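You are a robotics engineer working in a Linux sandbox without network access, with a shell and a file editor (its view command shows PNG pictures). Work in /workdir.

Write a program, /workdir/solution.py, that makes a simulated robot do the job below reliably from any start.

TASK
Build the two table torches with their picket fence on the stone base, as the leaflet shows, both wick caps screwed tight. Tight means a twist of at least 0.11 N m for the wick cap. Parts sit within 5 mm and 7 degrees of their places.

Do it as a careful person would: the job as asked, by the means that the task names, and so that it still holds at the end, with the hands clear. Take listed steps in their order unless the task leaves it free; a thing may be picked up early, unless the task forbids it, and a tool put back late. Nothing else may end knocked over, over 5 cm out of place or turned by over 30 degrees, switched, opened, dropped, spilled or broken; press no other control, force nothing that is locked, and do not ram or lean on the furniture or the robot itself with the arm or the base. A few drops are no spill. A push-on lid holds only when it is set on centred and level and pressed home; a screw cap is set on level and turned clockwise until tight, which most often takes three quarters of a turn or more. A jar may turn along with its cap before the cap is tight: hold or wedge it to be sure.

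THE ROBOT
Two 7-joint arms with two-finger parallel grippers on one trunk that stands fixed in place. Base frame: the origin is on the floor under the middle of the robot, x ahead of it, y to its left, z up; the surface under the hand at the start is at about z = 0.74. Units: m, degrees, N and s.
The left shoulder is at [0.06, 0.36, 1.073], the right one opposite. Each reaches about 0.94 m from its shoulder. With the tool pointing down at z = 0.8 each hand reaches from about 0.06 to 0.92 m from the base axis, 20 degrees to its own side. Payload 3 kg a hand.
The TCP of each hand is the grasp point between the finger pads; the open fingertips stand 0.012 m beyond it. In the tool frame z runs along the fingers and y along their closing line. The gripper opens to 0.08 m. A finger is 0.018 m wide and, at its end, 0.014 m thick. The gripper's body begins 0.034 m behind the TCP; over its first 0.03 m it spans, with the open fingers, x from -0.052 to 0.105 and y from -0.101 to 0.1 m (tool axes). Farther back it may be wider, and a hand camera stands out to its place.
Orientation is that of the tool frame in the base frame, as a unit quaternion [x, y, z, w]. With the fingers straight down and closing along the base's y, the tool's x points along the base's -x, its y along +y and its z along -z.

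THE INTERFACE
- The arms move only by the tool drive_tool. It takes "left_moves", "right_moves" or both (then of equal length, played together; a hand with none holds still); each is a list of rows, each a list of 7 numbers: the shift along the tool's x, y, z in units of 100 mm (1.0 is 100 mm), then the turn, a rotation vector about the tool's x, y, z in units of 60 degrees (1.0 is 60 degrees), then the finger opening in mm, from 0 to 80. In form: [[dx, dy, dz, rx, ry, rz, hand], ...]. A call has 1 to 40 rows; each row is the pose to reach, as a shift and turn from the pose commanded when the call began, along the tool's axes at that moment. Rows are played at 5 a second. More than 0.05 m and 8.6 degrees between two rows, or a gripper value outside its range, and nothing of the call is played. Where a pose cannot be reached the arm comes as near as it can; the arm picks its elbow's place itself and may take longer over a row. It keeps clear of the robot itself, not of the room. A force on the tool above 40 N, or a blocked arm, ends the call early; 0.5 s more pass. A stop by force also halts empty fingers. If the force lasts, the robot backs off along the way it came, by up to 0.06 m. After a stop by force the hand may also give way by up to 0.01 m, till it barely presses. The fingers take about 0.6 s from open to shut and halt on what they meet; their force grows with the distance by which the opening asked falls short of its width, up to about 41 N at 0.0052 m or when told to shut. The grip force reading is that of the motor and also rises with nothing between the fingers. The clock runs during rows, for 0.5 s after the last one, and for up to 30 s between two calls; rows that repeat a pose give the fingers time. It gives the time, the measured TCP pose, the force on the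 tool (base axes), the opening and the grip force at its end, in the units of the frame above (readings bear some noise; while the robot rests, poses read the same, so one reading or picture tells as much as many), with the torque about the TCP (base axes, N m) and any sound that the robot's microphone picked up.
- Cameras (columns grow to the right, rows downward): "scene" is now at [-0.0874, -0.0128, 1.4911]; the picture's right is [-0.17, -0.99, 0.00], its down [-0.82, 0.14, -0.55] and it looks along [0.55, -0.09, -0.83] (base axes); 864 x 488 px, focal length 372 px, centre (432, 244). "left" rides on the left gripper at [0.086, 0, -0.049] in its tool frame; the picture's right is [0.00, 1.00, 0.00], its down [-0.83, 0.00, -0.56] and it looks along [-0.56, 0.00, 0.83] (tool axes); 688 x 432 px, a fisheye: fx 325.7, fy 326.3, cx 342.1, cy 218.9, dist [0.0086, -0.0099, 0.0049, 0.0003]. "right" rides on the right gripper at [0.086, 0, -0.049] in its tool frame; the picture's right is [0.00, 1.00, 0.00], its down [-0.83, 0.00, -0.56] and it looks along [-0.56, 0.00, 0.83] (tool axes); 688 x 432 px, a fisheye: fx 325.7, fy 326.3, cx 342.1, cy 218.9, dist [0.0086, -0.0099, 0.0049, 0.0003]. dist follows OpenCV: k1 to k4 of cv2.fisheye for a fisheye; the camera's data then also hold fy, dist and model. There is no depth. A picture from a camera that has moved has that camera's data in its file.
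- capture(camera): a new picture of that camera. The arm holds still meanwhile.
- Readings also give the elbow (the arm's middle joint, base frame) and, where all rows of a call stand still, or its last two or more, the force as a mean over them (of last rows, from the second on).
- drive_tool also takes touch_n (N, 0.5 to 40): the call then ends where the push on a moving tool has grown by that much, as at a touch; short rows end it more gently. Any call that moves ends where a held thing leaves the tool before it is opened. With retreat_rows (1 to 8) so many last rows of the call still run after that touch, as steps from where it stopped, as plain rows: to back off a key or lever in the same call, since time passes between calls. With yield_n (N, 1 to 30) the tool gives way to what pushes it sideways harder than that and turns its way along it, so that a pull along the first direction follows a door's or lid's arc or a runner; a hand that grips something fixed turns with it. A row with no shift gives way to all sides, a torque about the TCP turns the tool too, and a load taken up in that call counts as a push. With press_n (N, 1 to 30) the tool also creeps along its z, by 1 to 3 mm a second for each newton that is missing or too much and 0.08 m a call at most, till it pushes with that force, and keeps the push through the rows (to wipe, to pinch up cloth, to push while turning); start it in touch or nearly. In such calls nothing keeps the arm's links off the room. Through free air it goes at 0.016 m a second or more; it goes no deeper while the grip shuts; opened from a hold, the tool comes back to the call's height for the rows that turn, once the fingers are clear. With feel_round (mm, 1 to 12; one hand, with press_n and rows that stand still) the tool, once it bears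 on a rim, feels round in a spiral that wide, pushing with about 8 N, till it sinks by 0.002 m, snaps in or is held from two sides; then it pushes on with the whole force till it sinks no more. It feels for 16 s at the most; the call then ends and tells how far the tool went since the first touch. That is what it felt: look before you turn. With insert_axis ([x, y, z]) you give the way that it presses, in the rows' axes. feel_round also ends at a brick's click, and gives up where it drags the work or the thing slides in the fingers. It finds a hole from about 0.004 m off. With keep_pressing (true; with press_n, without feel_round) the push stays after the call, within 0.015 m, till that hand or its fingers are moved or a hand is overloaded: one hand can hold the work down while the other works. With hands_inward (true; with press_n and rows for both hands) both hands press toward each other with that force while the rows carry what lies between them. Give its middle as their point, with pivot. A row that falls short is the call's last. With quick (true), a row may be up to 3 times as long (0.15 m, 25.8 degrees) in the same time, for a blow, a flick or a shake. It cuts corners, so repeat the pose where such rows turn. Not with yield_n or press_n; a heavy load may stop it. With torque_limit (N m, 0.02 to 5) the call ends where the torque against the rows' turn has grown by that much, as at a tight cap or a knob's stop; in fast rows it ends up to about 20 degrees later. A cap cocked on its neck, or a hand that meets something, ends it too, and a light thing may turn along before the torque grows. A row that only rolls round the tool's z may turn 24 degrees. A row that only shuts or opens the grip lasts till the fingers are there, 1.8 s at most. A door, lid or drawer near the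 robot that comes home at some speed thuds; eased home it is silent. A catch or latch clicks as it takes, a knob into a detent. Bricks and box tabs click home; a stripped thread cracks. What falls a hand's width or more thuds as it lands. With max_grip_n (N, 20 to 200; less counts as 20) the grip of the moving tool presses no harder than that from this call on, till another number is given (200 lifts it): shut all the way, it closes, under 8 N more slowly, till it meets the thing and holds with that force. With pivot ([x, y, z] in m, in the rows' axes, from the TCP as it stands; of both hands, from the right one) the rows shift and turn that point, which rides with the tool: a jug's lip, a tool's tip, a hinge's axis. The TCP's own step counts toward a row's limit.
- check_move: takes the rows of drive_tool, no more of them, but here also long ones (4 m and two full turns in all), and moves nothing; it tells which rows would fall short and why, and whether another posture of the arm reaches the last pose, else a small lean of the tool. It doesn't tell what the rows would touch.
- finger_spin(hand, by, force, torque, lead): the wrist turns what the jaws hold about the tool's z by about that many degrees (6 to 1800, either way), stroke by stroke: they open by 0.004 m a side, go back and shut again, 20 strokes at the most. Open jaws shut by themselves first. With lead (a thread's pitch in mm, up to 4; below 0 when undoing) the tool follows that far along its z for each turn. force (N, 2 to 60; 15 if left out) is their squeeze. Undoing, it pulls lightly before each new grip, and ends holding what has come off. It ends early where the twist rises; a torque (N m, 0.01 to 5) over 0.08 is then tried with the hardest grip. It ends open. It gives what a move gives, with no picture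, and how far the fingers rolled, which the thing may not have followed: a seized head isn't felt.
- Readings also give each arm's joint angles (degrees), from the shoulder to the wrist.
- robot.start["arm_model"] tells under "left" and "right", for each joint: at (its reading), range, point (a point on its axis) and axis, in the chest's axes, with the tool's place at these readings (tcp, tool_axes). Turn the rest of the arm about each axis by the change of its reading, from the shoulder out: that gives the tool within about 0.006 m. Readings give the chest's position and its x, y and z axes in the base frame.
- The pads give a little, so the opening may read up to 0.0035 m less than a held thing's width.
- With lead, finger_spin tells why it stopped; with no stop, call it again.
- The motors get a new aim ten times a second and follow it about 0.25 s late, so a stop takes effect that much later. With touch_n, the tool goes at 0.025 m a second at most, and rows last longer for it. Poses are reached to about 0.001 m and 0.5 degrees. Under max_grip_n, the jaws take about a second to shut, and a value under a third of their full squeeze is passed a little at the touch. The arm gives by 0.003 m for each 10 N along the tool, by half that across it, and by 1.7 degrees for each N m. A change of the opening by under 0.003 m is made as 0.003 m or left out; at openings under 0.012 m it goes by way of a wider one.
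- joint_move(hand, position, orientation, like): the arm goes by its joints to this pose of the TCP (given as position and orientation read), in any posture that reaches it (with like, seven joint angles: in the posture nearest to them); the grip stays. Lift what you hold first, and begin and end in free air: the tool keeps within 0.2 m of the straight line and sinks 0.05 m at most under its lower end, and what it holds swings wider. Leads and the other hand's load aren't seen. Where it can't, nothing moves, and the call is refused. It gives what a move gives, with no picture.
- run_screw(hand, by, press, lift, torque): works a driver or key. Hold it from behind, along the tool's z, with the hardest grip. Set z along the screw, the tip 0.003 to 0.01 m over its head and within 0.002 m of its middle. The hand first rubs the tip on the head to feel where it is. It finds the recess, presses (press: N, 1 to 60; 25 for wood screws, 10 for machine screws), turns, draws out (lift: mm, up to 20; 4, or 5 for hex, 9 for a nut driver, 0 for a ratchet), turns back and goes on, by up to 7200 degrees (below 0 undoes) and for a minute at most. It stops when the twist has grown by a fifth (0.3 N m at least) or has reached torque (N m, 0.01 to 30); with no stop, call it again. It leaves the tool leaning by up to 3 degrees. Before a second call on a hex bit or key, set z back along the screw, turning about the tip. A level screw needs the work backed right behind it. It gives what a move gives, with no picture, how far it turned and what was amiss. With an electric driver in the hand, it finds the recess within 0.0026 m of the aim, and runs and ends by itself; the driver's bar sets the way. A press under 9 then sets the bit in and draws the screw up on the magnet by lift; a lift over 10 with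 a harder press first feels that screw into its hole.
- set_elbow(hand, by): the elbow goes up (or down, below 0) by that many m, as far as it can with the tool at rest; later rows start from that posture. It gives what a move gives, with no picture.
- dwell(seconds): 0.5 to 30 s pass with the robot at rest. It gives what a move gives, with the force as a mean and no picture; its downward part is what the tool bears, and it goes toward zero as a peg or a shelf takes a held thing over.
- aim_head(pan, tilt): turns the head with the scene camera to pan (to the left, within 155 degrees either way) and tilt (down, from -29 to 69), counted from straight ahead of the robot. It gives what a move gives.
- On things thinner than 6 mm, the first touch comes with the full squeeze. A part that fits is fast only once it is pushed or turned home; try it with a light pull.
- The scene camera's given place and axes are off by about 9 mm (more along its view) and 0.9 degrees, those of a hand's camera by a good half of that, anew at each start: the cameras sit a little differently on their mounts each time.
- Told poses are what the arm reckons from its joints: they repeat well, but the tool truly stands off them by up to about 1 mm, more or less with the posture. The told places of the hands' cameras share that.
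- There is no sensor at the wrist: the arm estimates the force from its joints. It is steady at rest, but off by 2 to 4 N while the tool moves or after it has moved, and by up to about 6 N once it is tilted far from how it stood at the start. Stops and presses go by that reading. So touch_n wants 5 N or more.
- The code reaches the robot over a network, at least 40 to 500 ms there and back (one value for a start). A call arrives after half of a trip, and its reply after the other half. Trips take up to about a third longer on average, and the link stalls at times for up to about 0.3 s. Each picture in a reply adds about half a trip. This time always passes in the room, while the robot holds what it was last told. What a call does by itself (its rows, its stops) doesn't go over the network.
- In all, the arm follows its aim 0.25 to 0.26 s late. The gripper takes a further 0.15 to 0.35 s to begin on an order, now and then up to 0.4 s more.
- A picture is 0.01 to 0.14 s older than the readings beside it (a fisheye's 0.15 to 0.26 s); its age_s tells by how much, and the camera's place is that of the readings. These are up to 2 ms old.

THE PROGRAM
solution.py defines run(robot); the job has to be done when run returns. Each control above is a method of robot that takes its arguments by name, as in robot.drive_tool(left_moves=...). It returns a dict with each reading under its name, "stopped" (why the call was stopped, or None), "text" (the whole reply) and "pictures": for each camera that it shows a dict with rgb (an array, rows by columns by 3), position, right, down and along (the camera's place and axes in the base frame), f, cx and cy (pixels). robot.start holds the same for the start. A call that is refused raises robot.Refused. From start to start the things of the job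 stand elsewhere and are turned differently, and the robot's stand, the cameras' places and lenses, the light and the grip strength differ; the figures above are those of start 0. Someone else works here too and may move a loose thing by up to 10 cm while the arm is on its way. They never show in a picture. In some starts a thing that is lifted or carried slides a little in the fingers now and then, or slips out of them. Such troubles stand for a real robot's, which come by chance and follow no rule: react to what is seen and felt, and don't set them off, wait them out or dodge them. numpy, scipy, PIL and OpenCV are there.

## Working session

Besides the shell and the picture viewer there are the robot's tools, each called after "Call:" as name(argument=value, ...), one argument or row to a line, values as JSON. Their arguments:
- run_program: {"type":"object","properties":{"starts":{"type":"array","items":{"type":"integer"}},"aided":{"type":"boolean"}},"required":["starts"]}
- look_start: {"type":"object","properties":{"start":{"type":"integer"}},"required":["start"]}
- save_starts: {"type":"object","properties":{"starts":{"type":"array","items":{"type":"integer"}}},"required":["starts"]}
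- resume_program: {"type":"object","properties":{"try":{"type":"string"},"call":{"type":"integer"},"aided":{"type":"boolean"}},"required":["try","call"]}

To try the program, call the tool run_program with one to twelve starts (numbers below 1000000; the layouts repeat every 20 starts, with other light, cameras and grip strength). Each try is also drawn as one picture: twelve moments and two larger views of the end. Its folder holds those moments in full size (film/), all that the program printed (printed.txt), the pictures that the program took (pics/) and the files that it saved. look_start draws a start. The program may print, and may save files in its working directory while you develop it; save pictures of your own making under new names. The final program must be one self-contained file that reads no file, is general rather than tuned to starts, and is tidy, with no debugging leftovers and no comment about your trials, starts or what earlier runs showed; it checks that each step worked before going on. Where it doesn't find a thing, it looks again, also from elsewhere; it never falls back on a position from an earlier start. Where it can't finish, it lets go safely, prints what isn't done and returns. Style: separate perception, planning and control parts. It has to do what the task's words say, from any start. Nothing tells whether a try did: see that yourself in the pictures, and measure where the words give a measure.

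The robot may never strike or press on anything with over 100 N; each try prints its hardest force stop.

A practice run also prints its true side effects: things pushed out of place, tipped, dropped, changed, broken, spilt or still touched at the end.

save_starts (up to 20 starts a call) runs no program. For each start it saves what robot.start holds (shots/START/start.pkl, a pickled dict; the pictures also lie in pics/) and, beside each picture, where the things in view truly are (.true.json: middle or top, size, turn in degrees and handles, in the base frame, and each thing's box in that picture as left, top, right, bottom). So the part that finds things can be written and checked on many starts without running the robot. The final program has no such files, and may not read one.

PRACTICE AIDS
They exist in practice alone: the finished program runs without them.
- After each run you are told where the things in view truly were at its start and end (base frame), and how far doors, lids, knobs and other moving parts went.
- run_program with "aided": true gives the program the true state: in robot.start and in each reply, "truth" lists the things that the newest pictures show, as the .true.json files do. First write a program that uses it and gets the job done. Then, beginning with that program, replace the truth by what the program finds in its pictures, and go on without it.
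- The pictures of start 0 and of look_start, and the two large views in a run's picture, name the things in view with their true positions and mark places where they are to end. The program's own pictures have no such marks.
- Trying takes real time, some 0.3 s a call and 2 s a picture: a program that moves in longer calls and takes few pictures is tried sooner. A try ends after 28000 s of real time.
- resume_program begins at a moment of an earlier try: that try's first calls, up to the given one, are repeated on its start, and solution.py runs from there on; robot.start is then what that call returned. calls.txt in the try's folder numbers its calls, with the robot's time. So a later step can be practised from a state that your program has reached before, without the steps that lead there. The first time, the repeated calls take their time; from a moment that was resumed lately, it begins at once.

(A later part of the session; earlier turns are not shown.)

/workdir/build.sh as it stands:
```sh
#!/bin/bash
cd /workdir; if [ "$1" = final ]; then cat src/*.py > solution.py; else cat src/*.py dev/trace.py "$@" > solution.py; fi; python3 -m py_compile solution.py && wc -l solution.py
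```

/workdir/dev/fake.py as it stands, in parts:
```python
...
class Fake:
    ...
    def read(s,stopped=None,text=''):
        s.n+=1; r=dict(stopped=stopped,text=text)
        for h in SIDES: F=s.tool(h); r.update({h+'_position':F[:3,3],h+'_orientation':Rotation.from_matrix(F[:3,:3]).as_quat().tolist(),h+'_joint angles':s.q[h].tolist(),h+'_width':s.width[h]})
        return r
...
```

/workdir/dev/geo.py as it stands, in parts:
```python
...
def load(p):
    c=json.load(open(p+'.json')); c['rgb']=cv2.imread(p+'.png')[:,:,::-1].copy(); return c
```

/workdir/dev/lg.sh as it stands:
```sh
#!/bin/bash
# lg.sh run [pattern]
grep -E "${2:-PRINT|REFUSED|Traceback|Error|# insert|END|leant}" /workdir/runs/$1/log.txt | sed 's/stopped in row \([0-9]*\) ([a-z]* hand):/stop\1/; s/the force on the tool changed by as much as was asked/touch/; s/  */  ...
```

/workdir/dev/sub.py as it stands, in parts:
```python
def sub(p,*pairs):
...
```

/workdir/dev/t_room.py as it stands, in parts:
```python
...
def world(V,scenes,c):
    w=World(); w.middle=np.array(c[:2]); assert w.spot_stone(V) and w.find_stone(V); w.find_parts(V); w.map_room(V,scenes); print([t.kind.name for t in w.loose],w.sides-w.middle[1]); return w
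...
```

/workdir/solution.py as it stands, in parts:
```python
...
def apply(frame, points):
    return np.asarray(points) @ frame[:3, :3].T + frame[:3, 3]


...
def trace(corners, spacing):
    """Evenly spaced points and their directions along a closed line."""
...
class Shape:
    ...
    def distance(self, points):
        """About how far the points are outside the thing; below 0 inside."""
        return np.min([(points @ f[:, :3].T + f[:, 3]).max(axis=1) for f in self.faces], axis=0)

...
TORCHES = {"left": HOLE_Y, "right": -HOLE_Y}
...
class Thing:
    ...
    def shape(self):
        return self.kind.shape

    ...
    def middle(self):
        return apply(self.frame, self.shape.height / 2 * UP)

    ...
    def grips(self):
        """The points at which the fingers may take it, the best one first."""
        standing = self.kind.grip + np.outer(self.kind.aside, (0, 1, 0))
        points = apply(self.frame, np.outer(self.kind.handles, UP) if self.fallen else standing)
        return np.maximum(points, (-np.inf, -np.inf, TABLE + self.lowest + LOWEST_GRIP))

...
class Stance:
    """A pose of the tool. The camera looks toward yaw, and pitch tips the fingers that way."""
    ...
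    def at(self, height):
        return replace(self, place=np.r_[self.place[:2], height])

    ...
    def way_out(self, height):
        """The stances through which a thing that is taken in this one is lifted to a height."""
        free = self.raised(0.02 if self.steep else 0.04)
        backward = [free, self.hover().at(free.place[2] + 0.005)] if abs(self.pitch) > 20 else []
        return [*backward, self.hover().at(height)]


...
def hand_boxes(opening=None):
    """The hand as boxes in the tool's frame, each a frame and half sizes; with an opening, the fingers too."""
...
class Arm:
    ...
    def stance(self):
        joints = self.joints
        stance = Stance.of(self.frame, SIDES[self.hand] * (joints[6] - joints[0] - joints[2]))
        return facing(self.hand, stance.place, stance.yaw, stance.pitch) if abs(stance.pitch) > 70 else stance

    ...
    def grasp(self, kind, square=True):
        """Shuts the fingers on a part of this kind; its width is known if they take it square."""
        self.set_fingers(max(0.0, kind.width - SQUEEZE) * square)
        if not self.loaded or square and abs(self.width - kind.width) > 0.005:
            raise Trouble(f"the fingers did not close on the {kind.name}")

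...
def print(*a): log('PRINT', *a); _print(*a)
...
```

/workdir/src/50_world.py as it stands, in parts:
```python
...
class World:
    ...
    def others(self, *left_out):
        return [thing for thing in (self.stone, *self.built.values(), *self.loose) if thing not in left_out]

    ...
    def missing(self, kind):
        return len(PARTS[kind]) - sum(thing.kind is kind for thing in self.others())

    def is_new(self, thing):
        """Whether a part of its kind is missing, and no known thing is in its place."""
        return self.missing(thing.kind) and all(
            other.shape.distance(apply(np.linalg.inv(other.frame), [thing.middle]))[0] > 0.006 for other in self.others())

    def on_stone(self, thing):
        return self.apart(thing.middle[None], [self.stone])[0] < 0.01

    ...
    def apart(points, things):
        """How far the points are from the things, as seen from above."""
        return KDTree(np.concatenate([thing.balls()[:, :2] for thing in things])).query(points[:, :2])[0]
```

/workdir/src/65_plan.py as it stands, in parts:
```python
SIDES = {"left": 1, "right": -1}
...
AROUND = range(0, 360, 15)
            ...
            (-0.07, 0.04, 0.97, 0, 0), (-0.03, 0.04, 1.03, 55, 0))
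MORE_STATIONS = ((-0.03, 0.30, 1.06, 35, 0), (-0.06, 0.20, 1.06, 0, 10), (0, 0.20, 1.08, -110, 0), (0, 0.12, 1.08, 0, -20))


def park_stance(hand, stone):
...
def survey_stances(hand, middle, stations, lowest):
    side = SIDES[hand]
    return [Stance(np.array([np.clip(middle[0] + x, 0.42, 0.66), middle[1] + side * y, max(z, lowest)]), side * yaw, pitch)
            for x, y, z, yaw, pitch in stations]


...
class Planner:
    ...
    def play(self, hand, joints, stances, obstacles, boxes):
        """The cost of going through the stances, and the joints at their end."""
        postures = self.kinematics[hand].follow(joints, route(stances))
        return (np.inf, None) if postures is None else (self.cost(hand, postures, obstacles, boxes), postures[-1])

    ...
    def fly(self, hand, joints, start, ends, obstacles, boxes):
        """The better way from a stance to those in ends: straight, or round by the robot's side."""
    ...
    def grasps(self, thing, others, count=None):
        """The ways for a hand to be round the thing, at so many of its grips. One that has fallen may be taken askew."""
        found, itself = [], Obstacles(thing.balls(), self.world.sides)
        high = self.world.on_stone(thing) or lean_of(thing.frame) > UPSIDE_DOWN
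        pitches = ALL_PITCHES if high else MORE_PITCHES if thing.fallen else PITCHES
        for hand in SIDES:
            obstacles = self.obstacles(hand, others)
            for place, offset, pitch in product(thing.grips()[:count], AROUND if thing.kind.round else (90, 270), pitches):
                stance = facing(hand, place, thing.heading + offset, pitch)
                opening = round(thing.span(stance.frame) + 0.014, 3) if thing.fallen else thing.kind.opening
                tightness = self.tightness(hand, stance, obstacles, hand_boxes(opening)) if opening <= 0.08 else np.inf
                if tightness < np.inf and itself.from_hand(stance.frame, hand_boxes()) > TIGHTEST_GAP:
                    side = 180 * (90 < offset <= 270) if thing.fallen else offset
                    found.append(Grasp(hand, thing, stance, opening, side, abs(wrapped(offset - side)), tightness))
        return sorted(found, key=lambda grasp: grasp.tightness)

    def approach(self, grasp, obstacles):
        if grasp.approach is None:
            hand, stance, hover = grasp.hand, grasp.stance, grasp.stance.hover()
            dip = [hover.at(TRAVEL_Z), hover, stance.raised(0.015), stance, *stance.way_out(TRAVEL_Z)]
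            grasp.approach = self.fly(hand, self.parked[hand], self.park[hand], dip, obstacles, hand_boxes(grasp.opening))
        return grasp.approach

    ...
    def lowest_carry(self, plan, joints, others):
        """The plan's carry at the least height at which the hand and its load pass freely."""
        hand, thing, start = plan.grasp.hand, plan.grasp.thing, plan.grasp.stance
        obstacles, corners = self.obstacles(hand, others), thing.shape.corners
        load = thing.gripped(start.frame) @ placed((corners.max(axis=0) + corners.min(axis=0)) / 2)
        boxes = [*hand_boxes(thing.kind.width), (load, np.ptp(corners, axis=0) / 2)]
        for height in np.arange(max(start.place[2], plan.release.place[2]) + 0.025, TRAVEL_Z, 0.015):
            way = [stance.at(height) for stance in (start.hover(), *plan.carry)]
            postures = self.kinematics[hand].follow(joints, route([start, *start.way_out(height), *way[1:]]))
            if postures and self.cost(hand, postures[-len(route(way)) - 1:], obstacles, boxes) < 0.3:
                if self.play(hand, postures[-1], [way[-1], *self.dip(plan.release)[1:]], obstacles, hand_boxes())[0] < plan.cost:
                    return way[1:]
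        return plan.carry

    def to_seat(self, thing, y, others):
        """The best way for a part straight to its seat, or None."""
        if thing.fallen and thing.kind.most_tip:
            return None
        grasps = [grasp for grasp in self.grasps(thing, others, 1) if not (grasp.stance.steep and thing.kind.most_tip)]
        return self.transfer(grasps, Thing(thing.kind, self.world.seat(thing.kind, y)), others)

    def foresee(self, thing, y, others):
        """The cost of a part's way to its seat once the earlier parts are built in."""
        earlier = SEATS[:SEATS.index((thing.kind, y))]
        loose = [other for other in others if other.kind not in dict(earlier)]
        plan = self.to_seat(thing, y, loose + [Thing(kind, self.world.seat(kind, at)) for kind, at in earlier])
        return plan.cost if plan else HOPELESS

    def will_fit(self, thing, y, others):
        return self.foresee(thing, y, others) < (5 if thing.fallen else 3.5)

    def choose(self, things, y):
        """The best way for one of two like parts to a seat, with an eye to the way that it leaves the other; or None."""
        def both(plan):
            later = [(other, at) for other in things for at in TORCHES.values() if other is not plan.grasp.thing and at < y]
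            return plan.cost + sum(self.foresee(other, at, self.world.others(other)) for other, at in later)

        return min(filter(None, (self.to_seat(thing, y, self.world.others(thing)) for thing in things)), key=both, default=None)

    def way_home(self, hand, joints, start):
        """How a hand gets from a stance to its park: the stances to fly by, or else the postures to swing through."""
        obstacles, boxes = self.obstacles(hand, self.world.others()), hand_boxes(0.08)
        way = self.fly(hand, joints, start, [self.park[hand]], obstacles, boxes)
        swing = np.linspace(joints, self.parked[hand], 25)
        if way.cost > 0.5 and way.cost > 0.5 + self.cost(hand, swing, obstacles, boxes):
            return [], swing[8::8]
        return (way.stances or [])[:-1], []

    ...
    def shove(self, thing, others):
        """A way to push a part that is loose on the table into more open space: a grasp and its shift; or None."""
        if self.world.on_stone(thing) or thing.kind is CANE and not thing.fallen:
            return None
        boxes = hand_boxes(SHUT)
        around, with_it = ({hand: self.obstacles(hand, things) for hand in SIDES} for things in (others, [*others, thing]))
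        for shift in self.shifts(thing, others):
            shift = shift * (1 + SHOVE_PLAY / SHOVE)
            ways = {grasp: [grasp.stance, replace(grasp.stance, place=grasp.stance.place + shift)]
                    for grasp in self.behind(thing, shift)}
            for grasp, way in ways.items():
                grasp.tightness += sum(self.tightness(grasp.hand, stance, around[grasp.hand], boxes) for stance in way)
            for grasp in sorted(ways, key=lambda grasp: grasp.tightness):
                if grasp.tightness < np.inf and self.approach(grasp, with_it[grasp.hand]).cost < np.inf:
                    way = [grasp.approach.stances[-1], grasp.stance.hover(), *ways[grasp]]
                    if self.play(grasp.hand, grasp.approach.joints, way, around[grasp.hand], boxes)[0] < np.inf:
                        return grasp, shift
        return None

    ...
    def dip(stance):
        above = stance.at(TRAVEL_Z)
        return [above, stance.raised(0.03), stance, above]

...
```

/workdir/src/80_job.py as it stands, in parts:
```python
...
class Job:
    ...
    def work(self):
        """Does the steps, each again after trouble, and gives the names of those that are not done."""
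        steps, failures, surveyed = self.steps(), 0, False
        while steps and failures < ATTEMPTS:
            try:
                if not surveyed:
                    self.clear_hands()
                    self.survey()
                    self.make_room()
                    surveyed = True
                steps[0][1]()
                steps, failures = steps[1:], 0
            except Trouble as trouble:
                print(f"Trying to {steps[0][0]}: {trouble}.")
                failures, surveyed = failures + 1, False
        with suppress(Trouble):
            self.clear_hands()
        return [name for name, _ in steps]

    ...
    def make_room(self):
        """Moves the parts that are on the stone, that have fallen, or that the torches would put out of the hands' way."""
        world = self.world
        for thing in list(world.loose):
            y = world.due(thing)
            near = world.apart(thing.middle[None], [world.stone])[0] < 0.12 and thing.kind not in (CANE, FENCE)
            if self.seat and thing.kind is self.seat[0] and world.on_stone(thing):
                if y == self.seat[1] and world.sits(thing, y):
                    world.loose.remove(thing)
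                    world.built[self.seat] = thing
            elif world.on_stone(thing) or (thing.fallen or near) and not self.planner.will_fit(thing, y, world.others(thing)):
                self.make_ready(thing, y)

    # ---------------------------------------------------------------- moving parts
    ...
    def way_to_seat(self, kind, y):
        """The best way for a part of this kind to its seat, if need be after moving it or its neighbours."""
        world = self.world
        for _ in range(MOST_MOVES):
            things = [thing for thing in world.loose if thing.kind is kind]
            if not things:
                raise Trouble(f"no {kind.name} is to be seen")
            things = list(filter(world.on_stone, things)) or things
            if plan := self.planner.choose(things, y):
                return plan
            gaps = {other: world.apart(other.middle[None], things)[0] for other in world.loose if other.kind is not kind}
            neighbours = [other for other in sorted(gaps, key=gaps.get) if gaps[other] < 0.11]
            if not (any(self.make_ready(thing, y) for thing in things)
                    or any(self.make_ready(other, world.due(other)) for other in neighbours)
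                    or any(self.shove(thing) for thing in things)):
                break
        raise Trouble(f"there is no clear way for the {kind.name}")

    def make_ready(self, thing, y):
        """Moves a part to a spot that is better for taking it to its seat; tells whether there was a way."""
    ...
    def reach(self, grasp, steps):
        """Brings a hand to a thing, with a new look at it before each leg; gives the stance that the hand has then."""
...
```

Call:
resume_program(
  try="026_start514",
  call=118,
)

```text
start 514: the program ran to its end; ended at 1058 s after 262 calls; force stops 0; side effects: none; picture: runs/027_start514/film.png
truly, at the start (base frame, m): small picket fence middle [0.482, -0.091, 0.779], turned -82.0 degrees; bamboo cane middle [0.641, 0.263, 0.816], turned -58.0 degrees; torch basket middle [0.603, 0.395, 0.784], turned 157.0 degrees; torch canister middle [0.615, -0.298, 0.773], turned -16.0 degrees; bamboo cane middle [0.675, 0.209, 0.816], turned -58.0 degrees; torch basket middle [0.503, 0.374, 0.784], turned 18.0 degrees; torch canister middle [0.606, -0.222, 0.773], turned 52.0 degrees; wick cap middle [0.506, -0.262, 0.756], turned -66.0 degrees; wick cap middle [0.448, -0.301, 0.756], turned 68.0 degrees; cane holder middle [0.658, 0.236, 0.755], turned -58.0 degrees; pink rugby ball middle [0.75, 0.41, 0.796], turned -87.0 degrees; torch base stone middle [0.6, 0.03, 0.758], turned -90.0 degrees
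truly, at the end (base frame, m): small picket fence middle [0.597, 0.03, 0.815], turned -90.0 degrees; bamboo cane middle [0.6, 0.1, 0.818], turned -57.0 degrees; torch basket middle [0.599, -0.04, 0.91], turned 173.0 degrees; torch canister middle [0.599, 0.1, 0.944], turned -103.0 degrees; bamboo cane middle [0.599, -0.04, 0.818], turned -88.0 degrees; torch basket middle [0.599, 0.1, 0.91], turned 15.0 degrees; torch canister middle [0.6, -0.039, 0.944], turned 52.0 degrees; wick cap middle [0.599, 0.1, 0.983], turned -67.0 degrees; wick cap middle [0.6, -0.039, 0.983], turned 53.0 degrees; pink rugby ball middle [0.75, 0.41, 0.796], turned -87.0 degrees; cane holder middle [0.658, 0.236, 0.755], turned -58.0 degrees; leaflet middle [0.904, -0.251, 0.873], turned -99.0 degrees
[]
```

```bash
cd /workdir/dev; ./lg.sh 027_start514 'PRINT|REFUSED|Traceback|Error|# insert|END|# shove|# ready|# way_to_seat|# find_parts|# map_room' 220
```

```text
[30 309] # find_parts ['canister 1,-33', 'canister 1,-25', 'cap -9,-29', 'cap -15,-33', 'basket lean 61 hd 105 z 0 2,31'] cpu 15.9
[30 309] # map_room (4003, ['leaflet', 'ball'], array([-545., 640.]), None) cpu 3.9
[30 309] # ready ('basket', None) cpu 0.3
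[30 309] # ready ('basket', None) cpu 0.3
[30 309] # shove ('basket', ('left', array([690.7, 296.7, 798.4]), 0, 24, array([-62.4, 35.9, 0. ]), np.float64(3.2722808384162496))) cpu 0.7
[61 403] # find_parts ['canister 2,-33', 'canister 1,-25', 'cap -9,-29', 'cap -15,-33', 'basket lean 76 hd 90 z 1 -1,31'] cpu 17.9
[61 403] # map_room (4019, ['leaflet', 'ball'], array([-545., 645.]), None) cpu 4.2
[61 403] # ready ('basket', 'l basket at [-1. 31.] l76 y90 p12 sk0 o66 -> [-10. 34.] l0 y60 p-64 z0.808 cost 2.45 via 00') cpu 2.5
[74 463] # way_to_seat l basket at [-10. 34.] l0 y0 p0 sk0 o75 -> [-0. -7.] l0 y0 p0 z0.936 cost 0.42 via 00 cpu 27.4
[89 498] # insert ('basket', 'foot-seat 0.9') cpu 0.3
[94 508] # way_to_seat r canister at [ 1. -33.] l0 y105 p0 sk0 o64 -> [0. 7.] l0 y15 p0 z0.966 cost 1.04 via 10 cpu 3.1
[109 549] # insert ('canister', 'foot-seat 4.7') cpu 0.4
[115 560] # way_to_seat r canister at [ 1. -25.] l0 y0 p0 sk0 o64 -> [ 0. -7.] l0 y0 p0 z0.966 cost 0.36 via 00 cpu 0.6
[130 595] # insert ('canister', 'foot-seat 0.1') cpu 0.3
[135 604] # way_to_seat r cap at [ -9. -29.] l0 y0 p0 sk0 o54 -> [-0. 7.] l0 y0 p0 z0.991 cost 0.45 via 00 cpu 2.3
[150 641] # insert ('cap', 'foot-seat -0.1') cpu 0.2
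[196 847] # way_to_seat r cap at [-15. -33.] l0 y15 p0 sk0 o54 -> [ 0. -7.] l0 y0 p0 z0.991 cost 0.60 via 00 cpu 0.6
[211 882] # insert ('cap', 'foot-seat 0.0') cpu 0.2
[262 1058] PRINT []
[262 1058] END cpu 64
```

View /workdir/runs/027_start514/film.png

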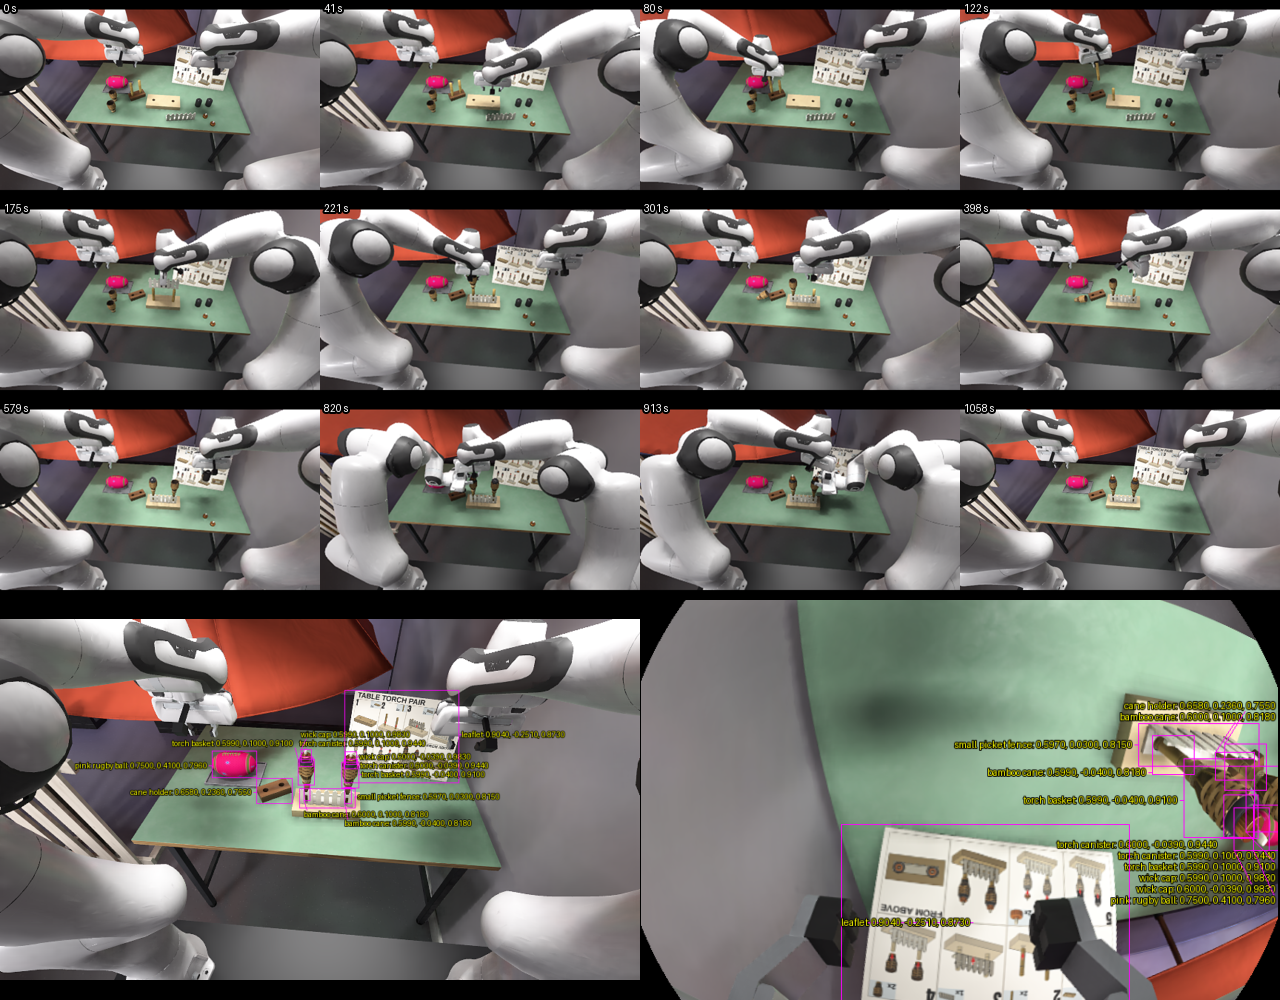

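```bash
cd /workdir; ./build.sh final; awk 'length>120 {print FILENAME": "FNR": "length}' src/*.py; python3 -m pyflakes solution.py 2>/dev/null || python3 - <<'EOF'
import ast,re,collections
s=open('/workdir/solution.py').read(); t=ast.parse(s)
names=set()
for n in ast.walk(t):
    if isinstance(n,(ast.FunctionDef,ast.ClassDef)): names.add(n.name)
    if isinstance(n,(ast.Import,ast.ImportFrom)): names|={(a.asname or a.name) for a in n.names}
for n in t.body:
    if isinstance(n,ast.Assign):
        for x in ast.walk(n.targets[0]):
            if isinstance(x,ast.Name): names.add(x.id)
print([n for n in sorted(names) if len(re.findall(r'\b'+n+r'\b',s))<2])
EOF
grep -n -B3 -A3 '^# =====' solution.py | cut -c1-100; for f in src/*.py; do echo "== $f"; head -3 $f | cut -c1-60 | cat -A | cut -c1-70; tail -2 $f | cut -c1-60| cat -A; done
```

```text
1994 solution.py
src/50_world.py: 136: 122
src/65_plan.py: 25: 123
src/65_plan.py: 34: 123
src/65_plan.py: 136: 121
src/65_plan.py: 142: 123
src/65_plan.py: 155: 122
src/65_plan.py: 213: 129
src/65_plan.py: 235: 121
src/65_plan.py: 237: 124
src/65_plan.py: 240: 128
src/65_plan.py: 333: 123
src/80_job.py: 134: 123
src/80_job.py: 143: 126
src/80_job.py: 171: 121
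src/80_job.py: 329: 122
[]
66-    return np.linalg.norm(vectors, axis=-1)
67-
68-
69:# ======================================================================== shapes
70-
71-
72-def ring(radius, z, x=0.0, y=0.0, count=40):
--
319-            frame = nudge(np.r_[0, 0, 0, Rotation.align_vectors(axis * (1, 0, 1), axis)[0].as_ro
320-            frame[1, 3] -= apply(frame, self.kind.grip)[1]
321-        return frame
322:# ======================================================================== perception
323-
324-
325-# Bounds on log(R/G), log(G/B) and log(G), each counted from the table's own colour.
--
844-        return KDTree(np.concatenate([thing.balls()[:, :2] for thing in things])).query(points[:
845-
846-
847:# ======================================================================== planning
848-
849-DOWN = np.diag([-1.0, 1.0, -1.0])
850-STEP, TURN = 0.047, 8.2
--
1417-    return "left" if hand == "right" else "right"
1418-
1419-
1420:# ======================================================================== control
1421-
1422-TOUCH = 6
1423-FULL_GRIP = 200
--
1578-    return View(robot.capture(camera="scene")["pictures"]["scene"])
1579-
1580-
1581:# ======================================================================== the job
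1582-
1583-ATTEMPTS, MOST_MOVES = 8, 4
1584-LIFT_STEP, CARRY_STEP = 0.015, 0.03
== src/10_head.py
"""Builds the two table torches and their picket fence on th$
$
The steps follow the leaflet: canes into the stone, fence ov$
$
$
== src/20_shapes.py
# ==========================================================$
$
$
            frame[1, 3] -= apply(frame, self.kind.grip)[1]$
        return frame$
== src/30_view.py
# ==========================================================$
$
$
def sample(image, pixels):$
    return cv2.remap(image, pixels.astype(np.float32), None,$
== src/35_fit.py
$
$
@dataclass$
$
$
== src/40_search.py
CELL = 0.005$
LEVEL = 0.01$
LOW_LEVELS = 4$
    rim, directions = trace(corners, 0.012)$
    return np.concatenate([rim + rise * (np.cross(UP, direct$
== src/50_world.py
$
$
# The share of a thing's outline that lies on edges in the p$
$
$
== src/60_body.py
# ==========================================================$
$
DOWN = np.diag([-1.0, 1.0, -1.0])$
        return min((balls[:, 1] - balls[:, 3] - self.sides[0$
                   (cdist(balls[:, :3], high[:, :3]) - balls$
== src/65_plan.py
SIDES = {"left": 1, "right": -1}$
TRAVEL_Z = 1.055$
TIGHTEST_GAP, ARM_DOUBT = 0.003, 0.005$
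def opposite(hand):$
    return "left" if hand == "right" else "right"$
== src/70_control.py
$
$
# ==========================================================$
        robot.aim_head(pan=head[0], tilt=head[1])$
    return View(robot.capture(camera="scene")["pictures"]["s$
== src/80_job.py
$
$
# ==========================================================$
    undone = Job(robot).work()$
    print("Not done: " + ", ".join(undone) + "." if undone e$
```

```bash
cd /workdir; cat > build.sh <<'EOF'
#!/bin/bash
cd /workdir; if [ "$1" = final ]; then F=$(ls src/*.py); else F="$(ls src/*.py) dev/trace.py $*"; fi
python3 -c "
import sys
open('solution.py','w').write('\n\n\n'.join(open(f).read().strip('\n') for f in sys.argv[1:])+'\n')" $F
python3 -m py_compile solution.py && wc -l solution.py
EOF
cd dev; python3 - <<'EOF'
from sub import sub
sub('src/50_world.py',
("""        return self.missing(thing.kind) and all(
            other.shape.distance(apply(np.linalg.inv(other.frame), [thing.middle]))[0] > 0.006 for other in self.others())
""","""        gaps = (other.shape.distance(apply(np.linalg.inv(other.frame), [thing.middle]))[0] for other in self.others())
        return self.missing(thing.kind) and min(gaps) > 0.006
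"""))
sub('src/65_plan.py',
("""(0, 0.20, 1.08, -110, 0), (0, 0.12, 1.08, 0, -20))
""","""(0, 0.20, 1.08, -110, 0),
                 (0, 0.12, 1.08, 0, -20))
"""),
("""    return [Stance(np.array([np.clip(middle[0] + x, 0.42, 0.66), middle[1] + side * y, max(z, lowest)]), side * yaw, pitch)
            for x, y, z, yaw, pitch in stations]
""","""    return [Stance(np.array([np.clip(middle[0] + x, 0.42, 0.66), middle[1] + side * y, max(z, lowest)]),
                   side * yaw, pitch) for x, y, z, yaw, pitch in stations]
"""),
('''"""The ways for a hand to be round the thing, at so many of its grips. One that has fallen may be taken askew."""''',
 '''"""The ways for a hand to be round the thing, at so many of its grips. A fallen one may be taken askew."""'''),
("""        for hand in SIDES:
            obstacles = self.obstacles(hand, others)
            for place, offset, pitch in product(thing.grips()[:count], AROUND if thing.kind.round else (90, 270), pitches):
""","""        offsets = AROUND if thing.kind.round else (90, 270)
        for hand in SIDES:
            obstacles = self.obstacles(hand, others)
            for place, offset, pitch in product(thing.grips()[:count], offsets, pitches):
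"""),
("""            grasp.approach = self.fly(hand, self.parked[hand], self.park[hand], dip, obstacles, hand_boxes(grasp.opening))
""","""            boxes = hand_boxes(grasp.opening)
            grasp.approach = self.fly(hand, self.parked[hand], self.park[hand], dip, obstacles, boxes)
"""),
("""                if self.play(hand, postures[-1], [way[-1], *self.dip(plan.release)[1:]], obstacles, hand_boxes())[0] < plan.cost:
""","""                descent = [way[-1], *self.dip(plan.release)[1:]]
                if self.play(hand, postures[-1], descent, obstacles, hand_boxes())[0] < plan.cost:
"""),
(('''        """The best way for one of two like parts to a seat, with an eye''','    def way_home'),
'''        """The best way for one of two like parts to a seat, with an eye to the way left for the other; or None."""
        def both(plan):
            later = [(other, at) for other, at in product(things, TORCHES.values())
                     if other is not plan.grasp.thing and at < y]
            return plan.cost + sum(self.foresee(other, at, self.world.others(other)) for other, at in later)

        plans = [self.to_seat(thing, y, self.world.others(thing)) for thing in things]
        return min(filter(None, plans), key=both, default=None)

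'''),
("""        around, with_it = ({hand: self.obstacles(hand, things) for hand in SIDES} for things in (others, [*others, thing]))
""","""        around = {hand: self.obstacles(hand, others) for hand in SIDES}
        with_it = {hand: self.obstacles(hand, [*others, thing]) for hand in SIDES}
"""))
sub('src/80_job.py',
('''"""Moves the parts that are on the stone, that have fallen, or that the torches would put out of the hands' way."""''',
 '''"""Moves the parts that are on the stone, that have fallen, or that the torches would put out of reach."""'''),
("""            elif world.on_stone(thing) or (thing.fallen or near) and not self.planner.will_fit(thing, y, world.others(thing)):
                self.make_ready(thing, y)
""","""            elif world.on_stone(thing):
                self.make_ready(thing, y)
            elif (thing.fallen or near) and not self.planner.will_fit(thing, y, world.others(thing)):
                self.make_ready(thing, y)
"""),
("""            gaps = {other: world.apart(other.middle[None], things)[0] for other in world.loose if other.kind is not kind}
            neighbours = [other for other in sorted(gaps, key=gaps.get) if gaps[other] < 0.11]
""","""            gaps = {other: world.apart(other.middle[None], things)[0] for other in world.loose}
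            neighbours = [other for other in sorted(gaps, key=gaps.get) if other.kind is not kind and gaps[other] < 0.11]
"""),
("""            with suppress(Trouble):
                arm.fly(*(stance.at(height) for stance in (arm.stance, *way[-2::-1])), *load.origin.way_out(height)[::-1])
""","""            back = [stance.at(height) for stance in (arm.stance, *way[-2::-1])]
            with suppress(Trouble):
                arm.fly(*back, *load.origin.way_out(height)[::-1])
"""))
sub('src/80_job.py',("            neighbours = [other for other in sorted(gaps, key=gaps.get) if other.kind is not kind and gaps[other] < 0.11]\n",
"            near = [other for other in sorted(gaps, key=gaps.get) if other.kind is not kind and gaps[other] < 0.11]\n"),("for other in neighbours)","for other in near)"))
sub('src/30_view.py',("perception\n\n\n# Bounds","perception\n\n# Bounds"))
EOF
cd ..; awk 'length>120 {print FILENAME": "FNR": "length}' src/*.py; ./build.sh; cd dev; (TELE=.15 timeout 400 python3 -u fake.py .08 3 4 > fa.txt 2>&1 &); TELE=.15 timeout 400 python3 -u fake.py .08 14 15 > fb.txt 2>&1; sleep 20; cut -c1-170 fa.txt fb.txt
```

```text
2072 solution.py
layout 3
   TELE fence [-13.  -4.]
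Trying to fit the picket fence: the fence is no longer where it was.
   ready fence [-13.  -4.] l0 -> [ 13. -31.] l0 cost 0.9
  -> DONE 244 calls 38s
layout 4
   ready canister [17.  7.] l0 -> [ 14. -38.] l0 cost 2.1
   dear fence [-13. -13.] cost 5.9
   TELE basket [-12.  24.]
Trying to fit the left basket: the basket is no longer where it was.
   TELE cap [ -3. -30.]
Trying to fit the left cap: the cap is no longer where it was.
  -> DONE 261 calls 63s
layout 14
   DROP cane l90 [-1. 27.  1.]
Trying to fit the right cane: the held thing left the tool.
   ready cane [-1. 27.] l90 -> [-12.  22.] l90 cost 4.1
   ready cane [-12.  22.] l90 -> [-12.  22.] l0 cost 2.4
  -> DONE 259 calls 48s
layout 15
   DROP cane l0 [-3. 14.  7.]
Trying to fit the left cane: the held thing left the tool.
   DROP cane l90 [  1. -11.   5.]
Trying to fit the right cane: the held thing left the tool.
   ready cane [  1. -11.] l90 -> [ -4. -23.] l180 cost 3.7
   TELE basket [-12.  16.]
Trying to fit the left basket: the basket is no longer where it was.
   DROP cap l0 [  9. -29.   2.]
Trying to fit the right cap: the held thing left the tool.
  -> DONE 304 calls 40s
```

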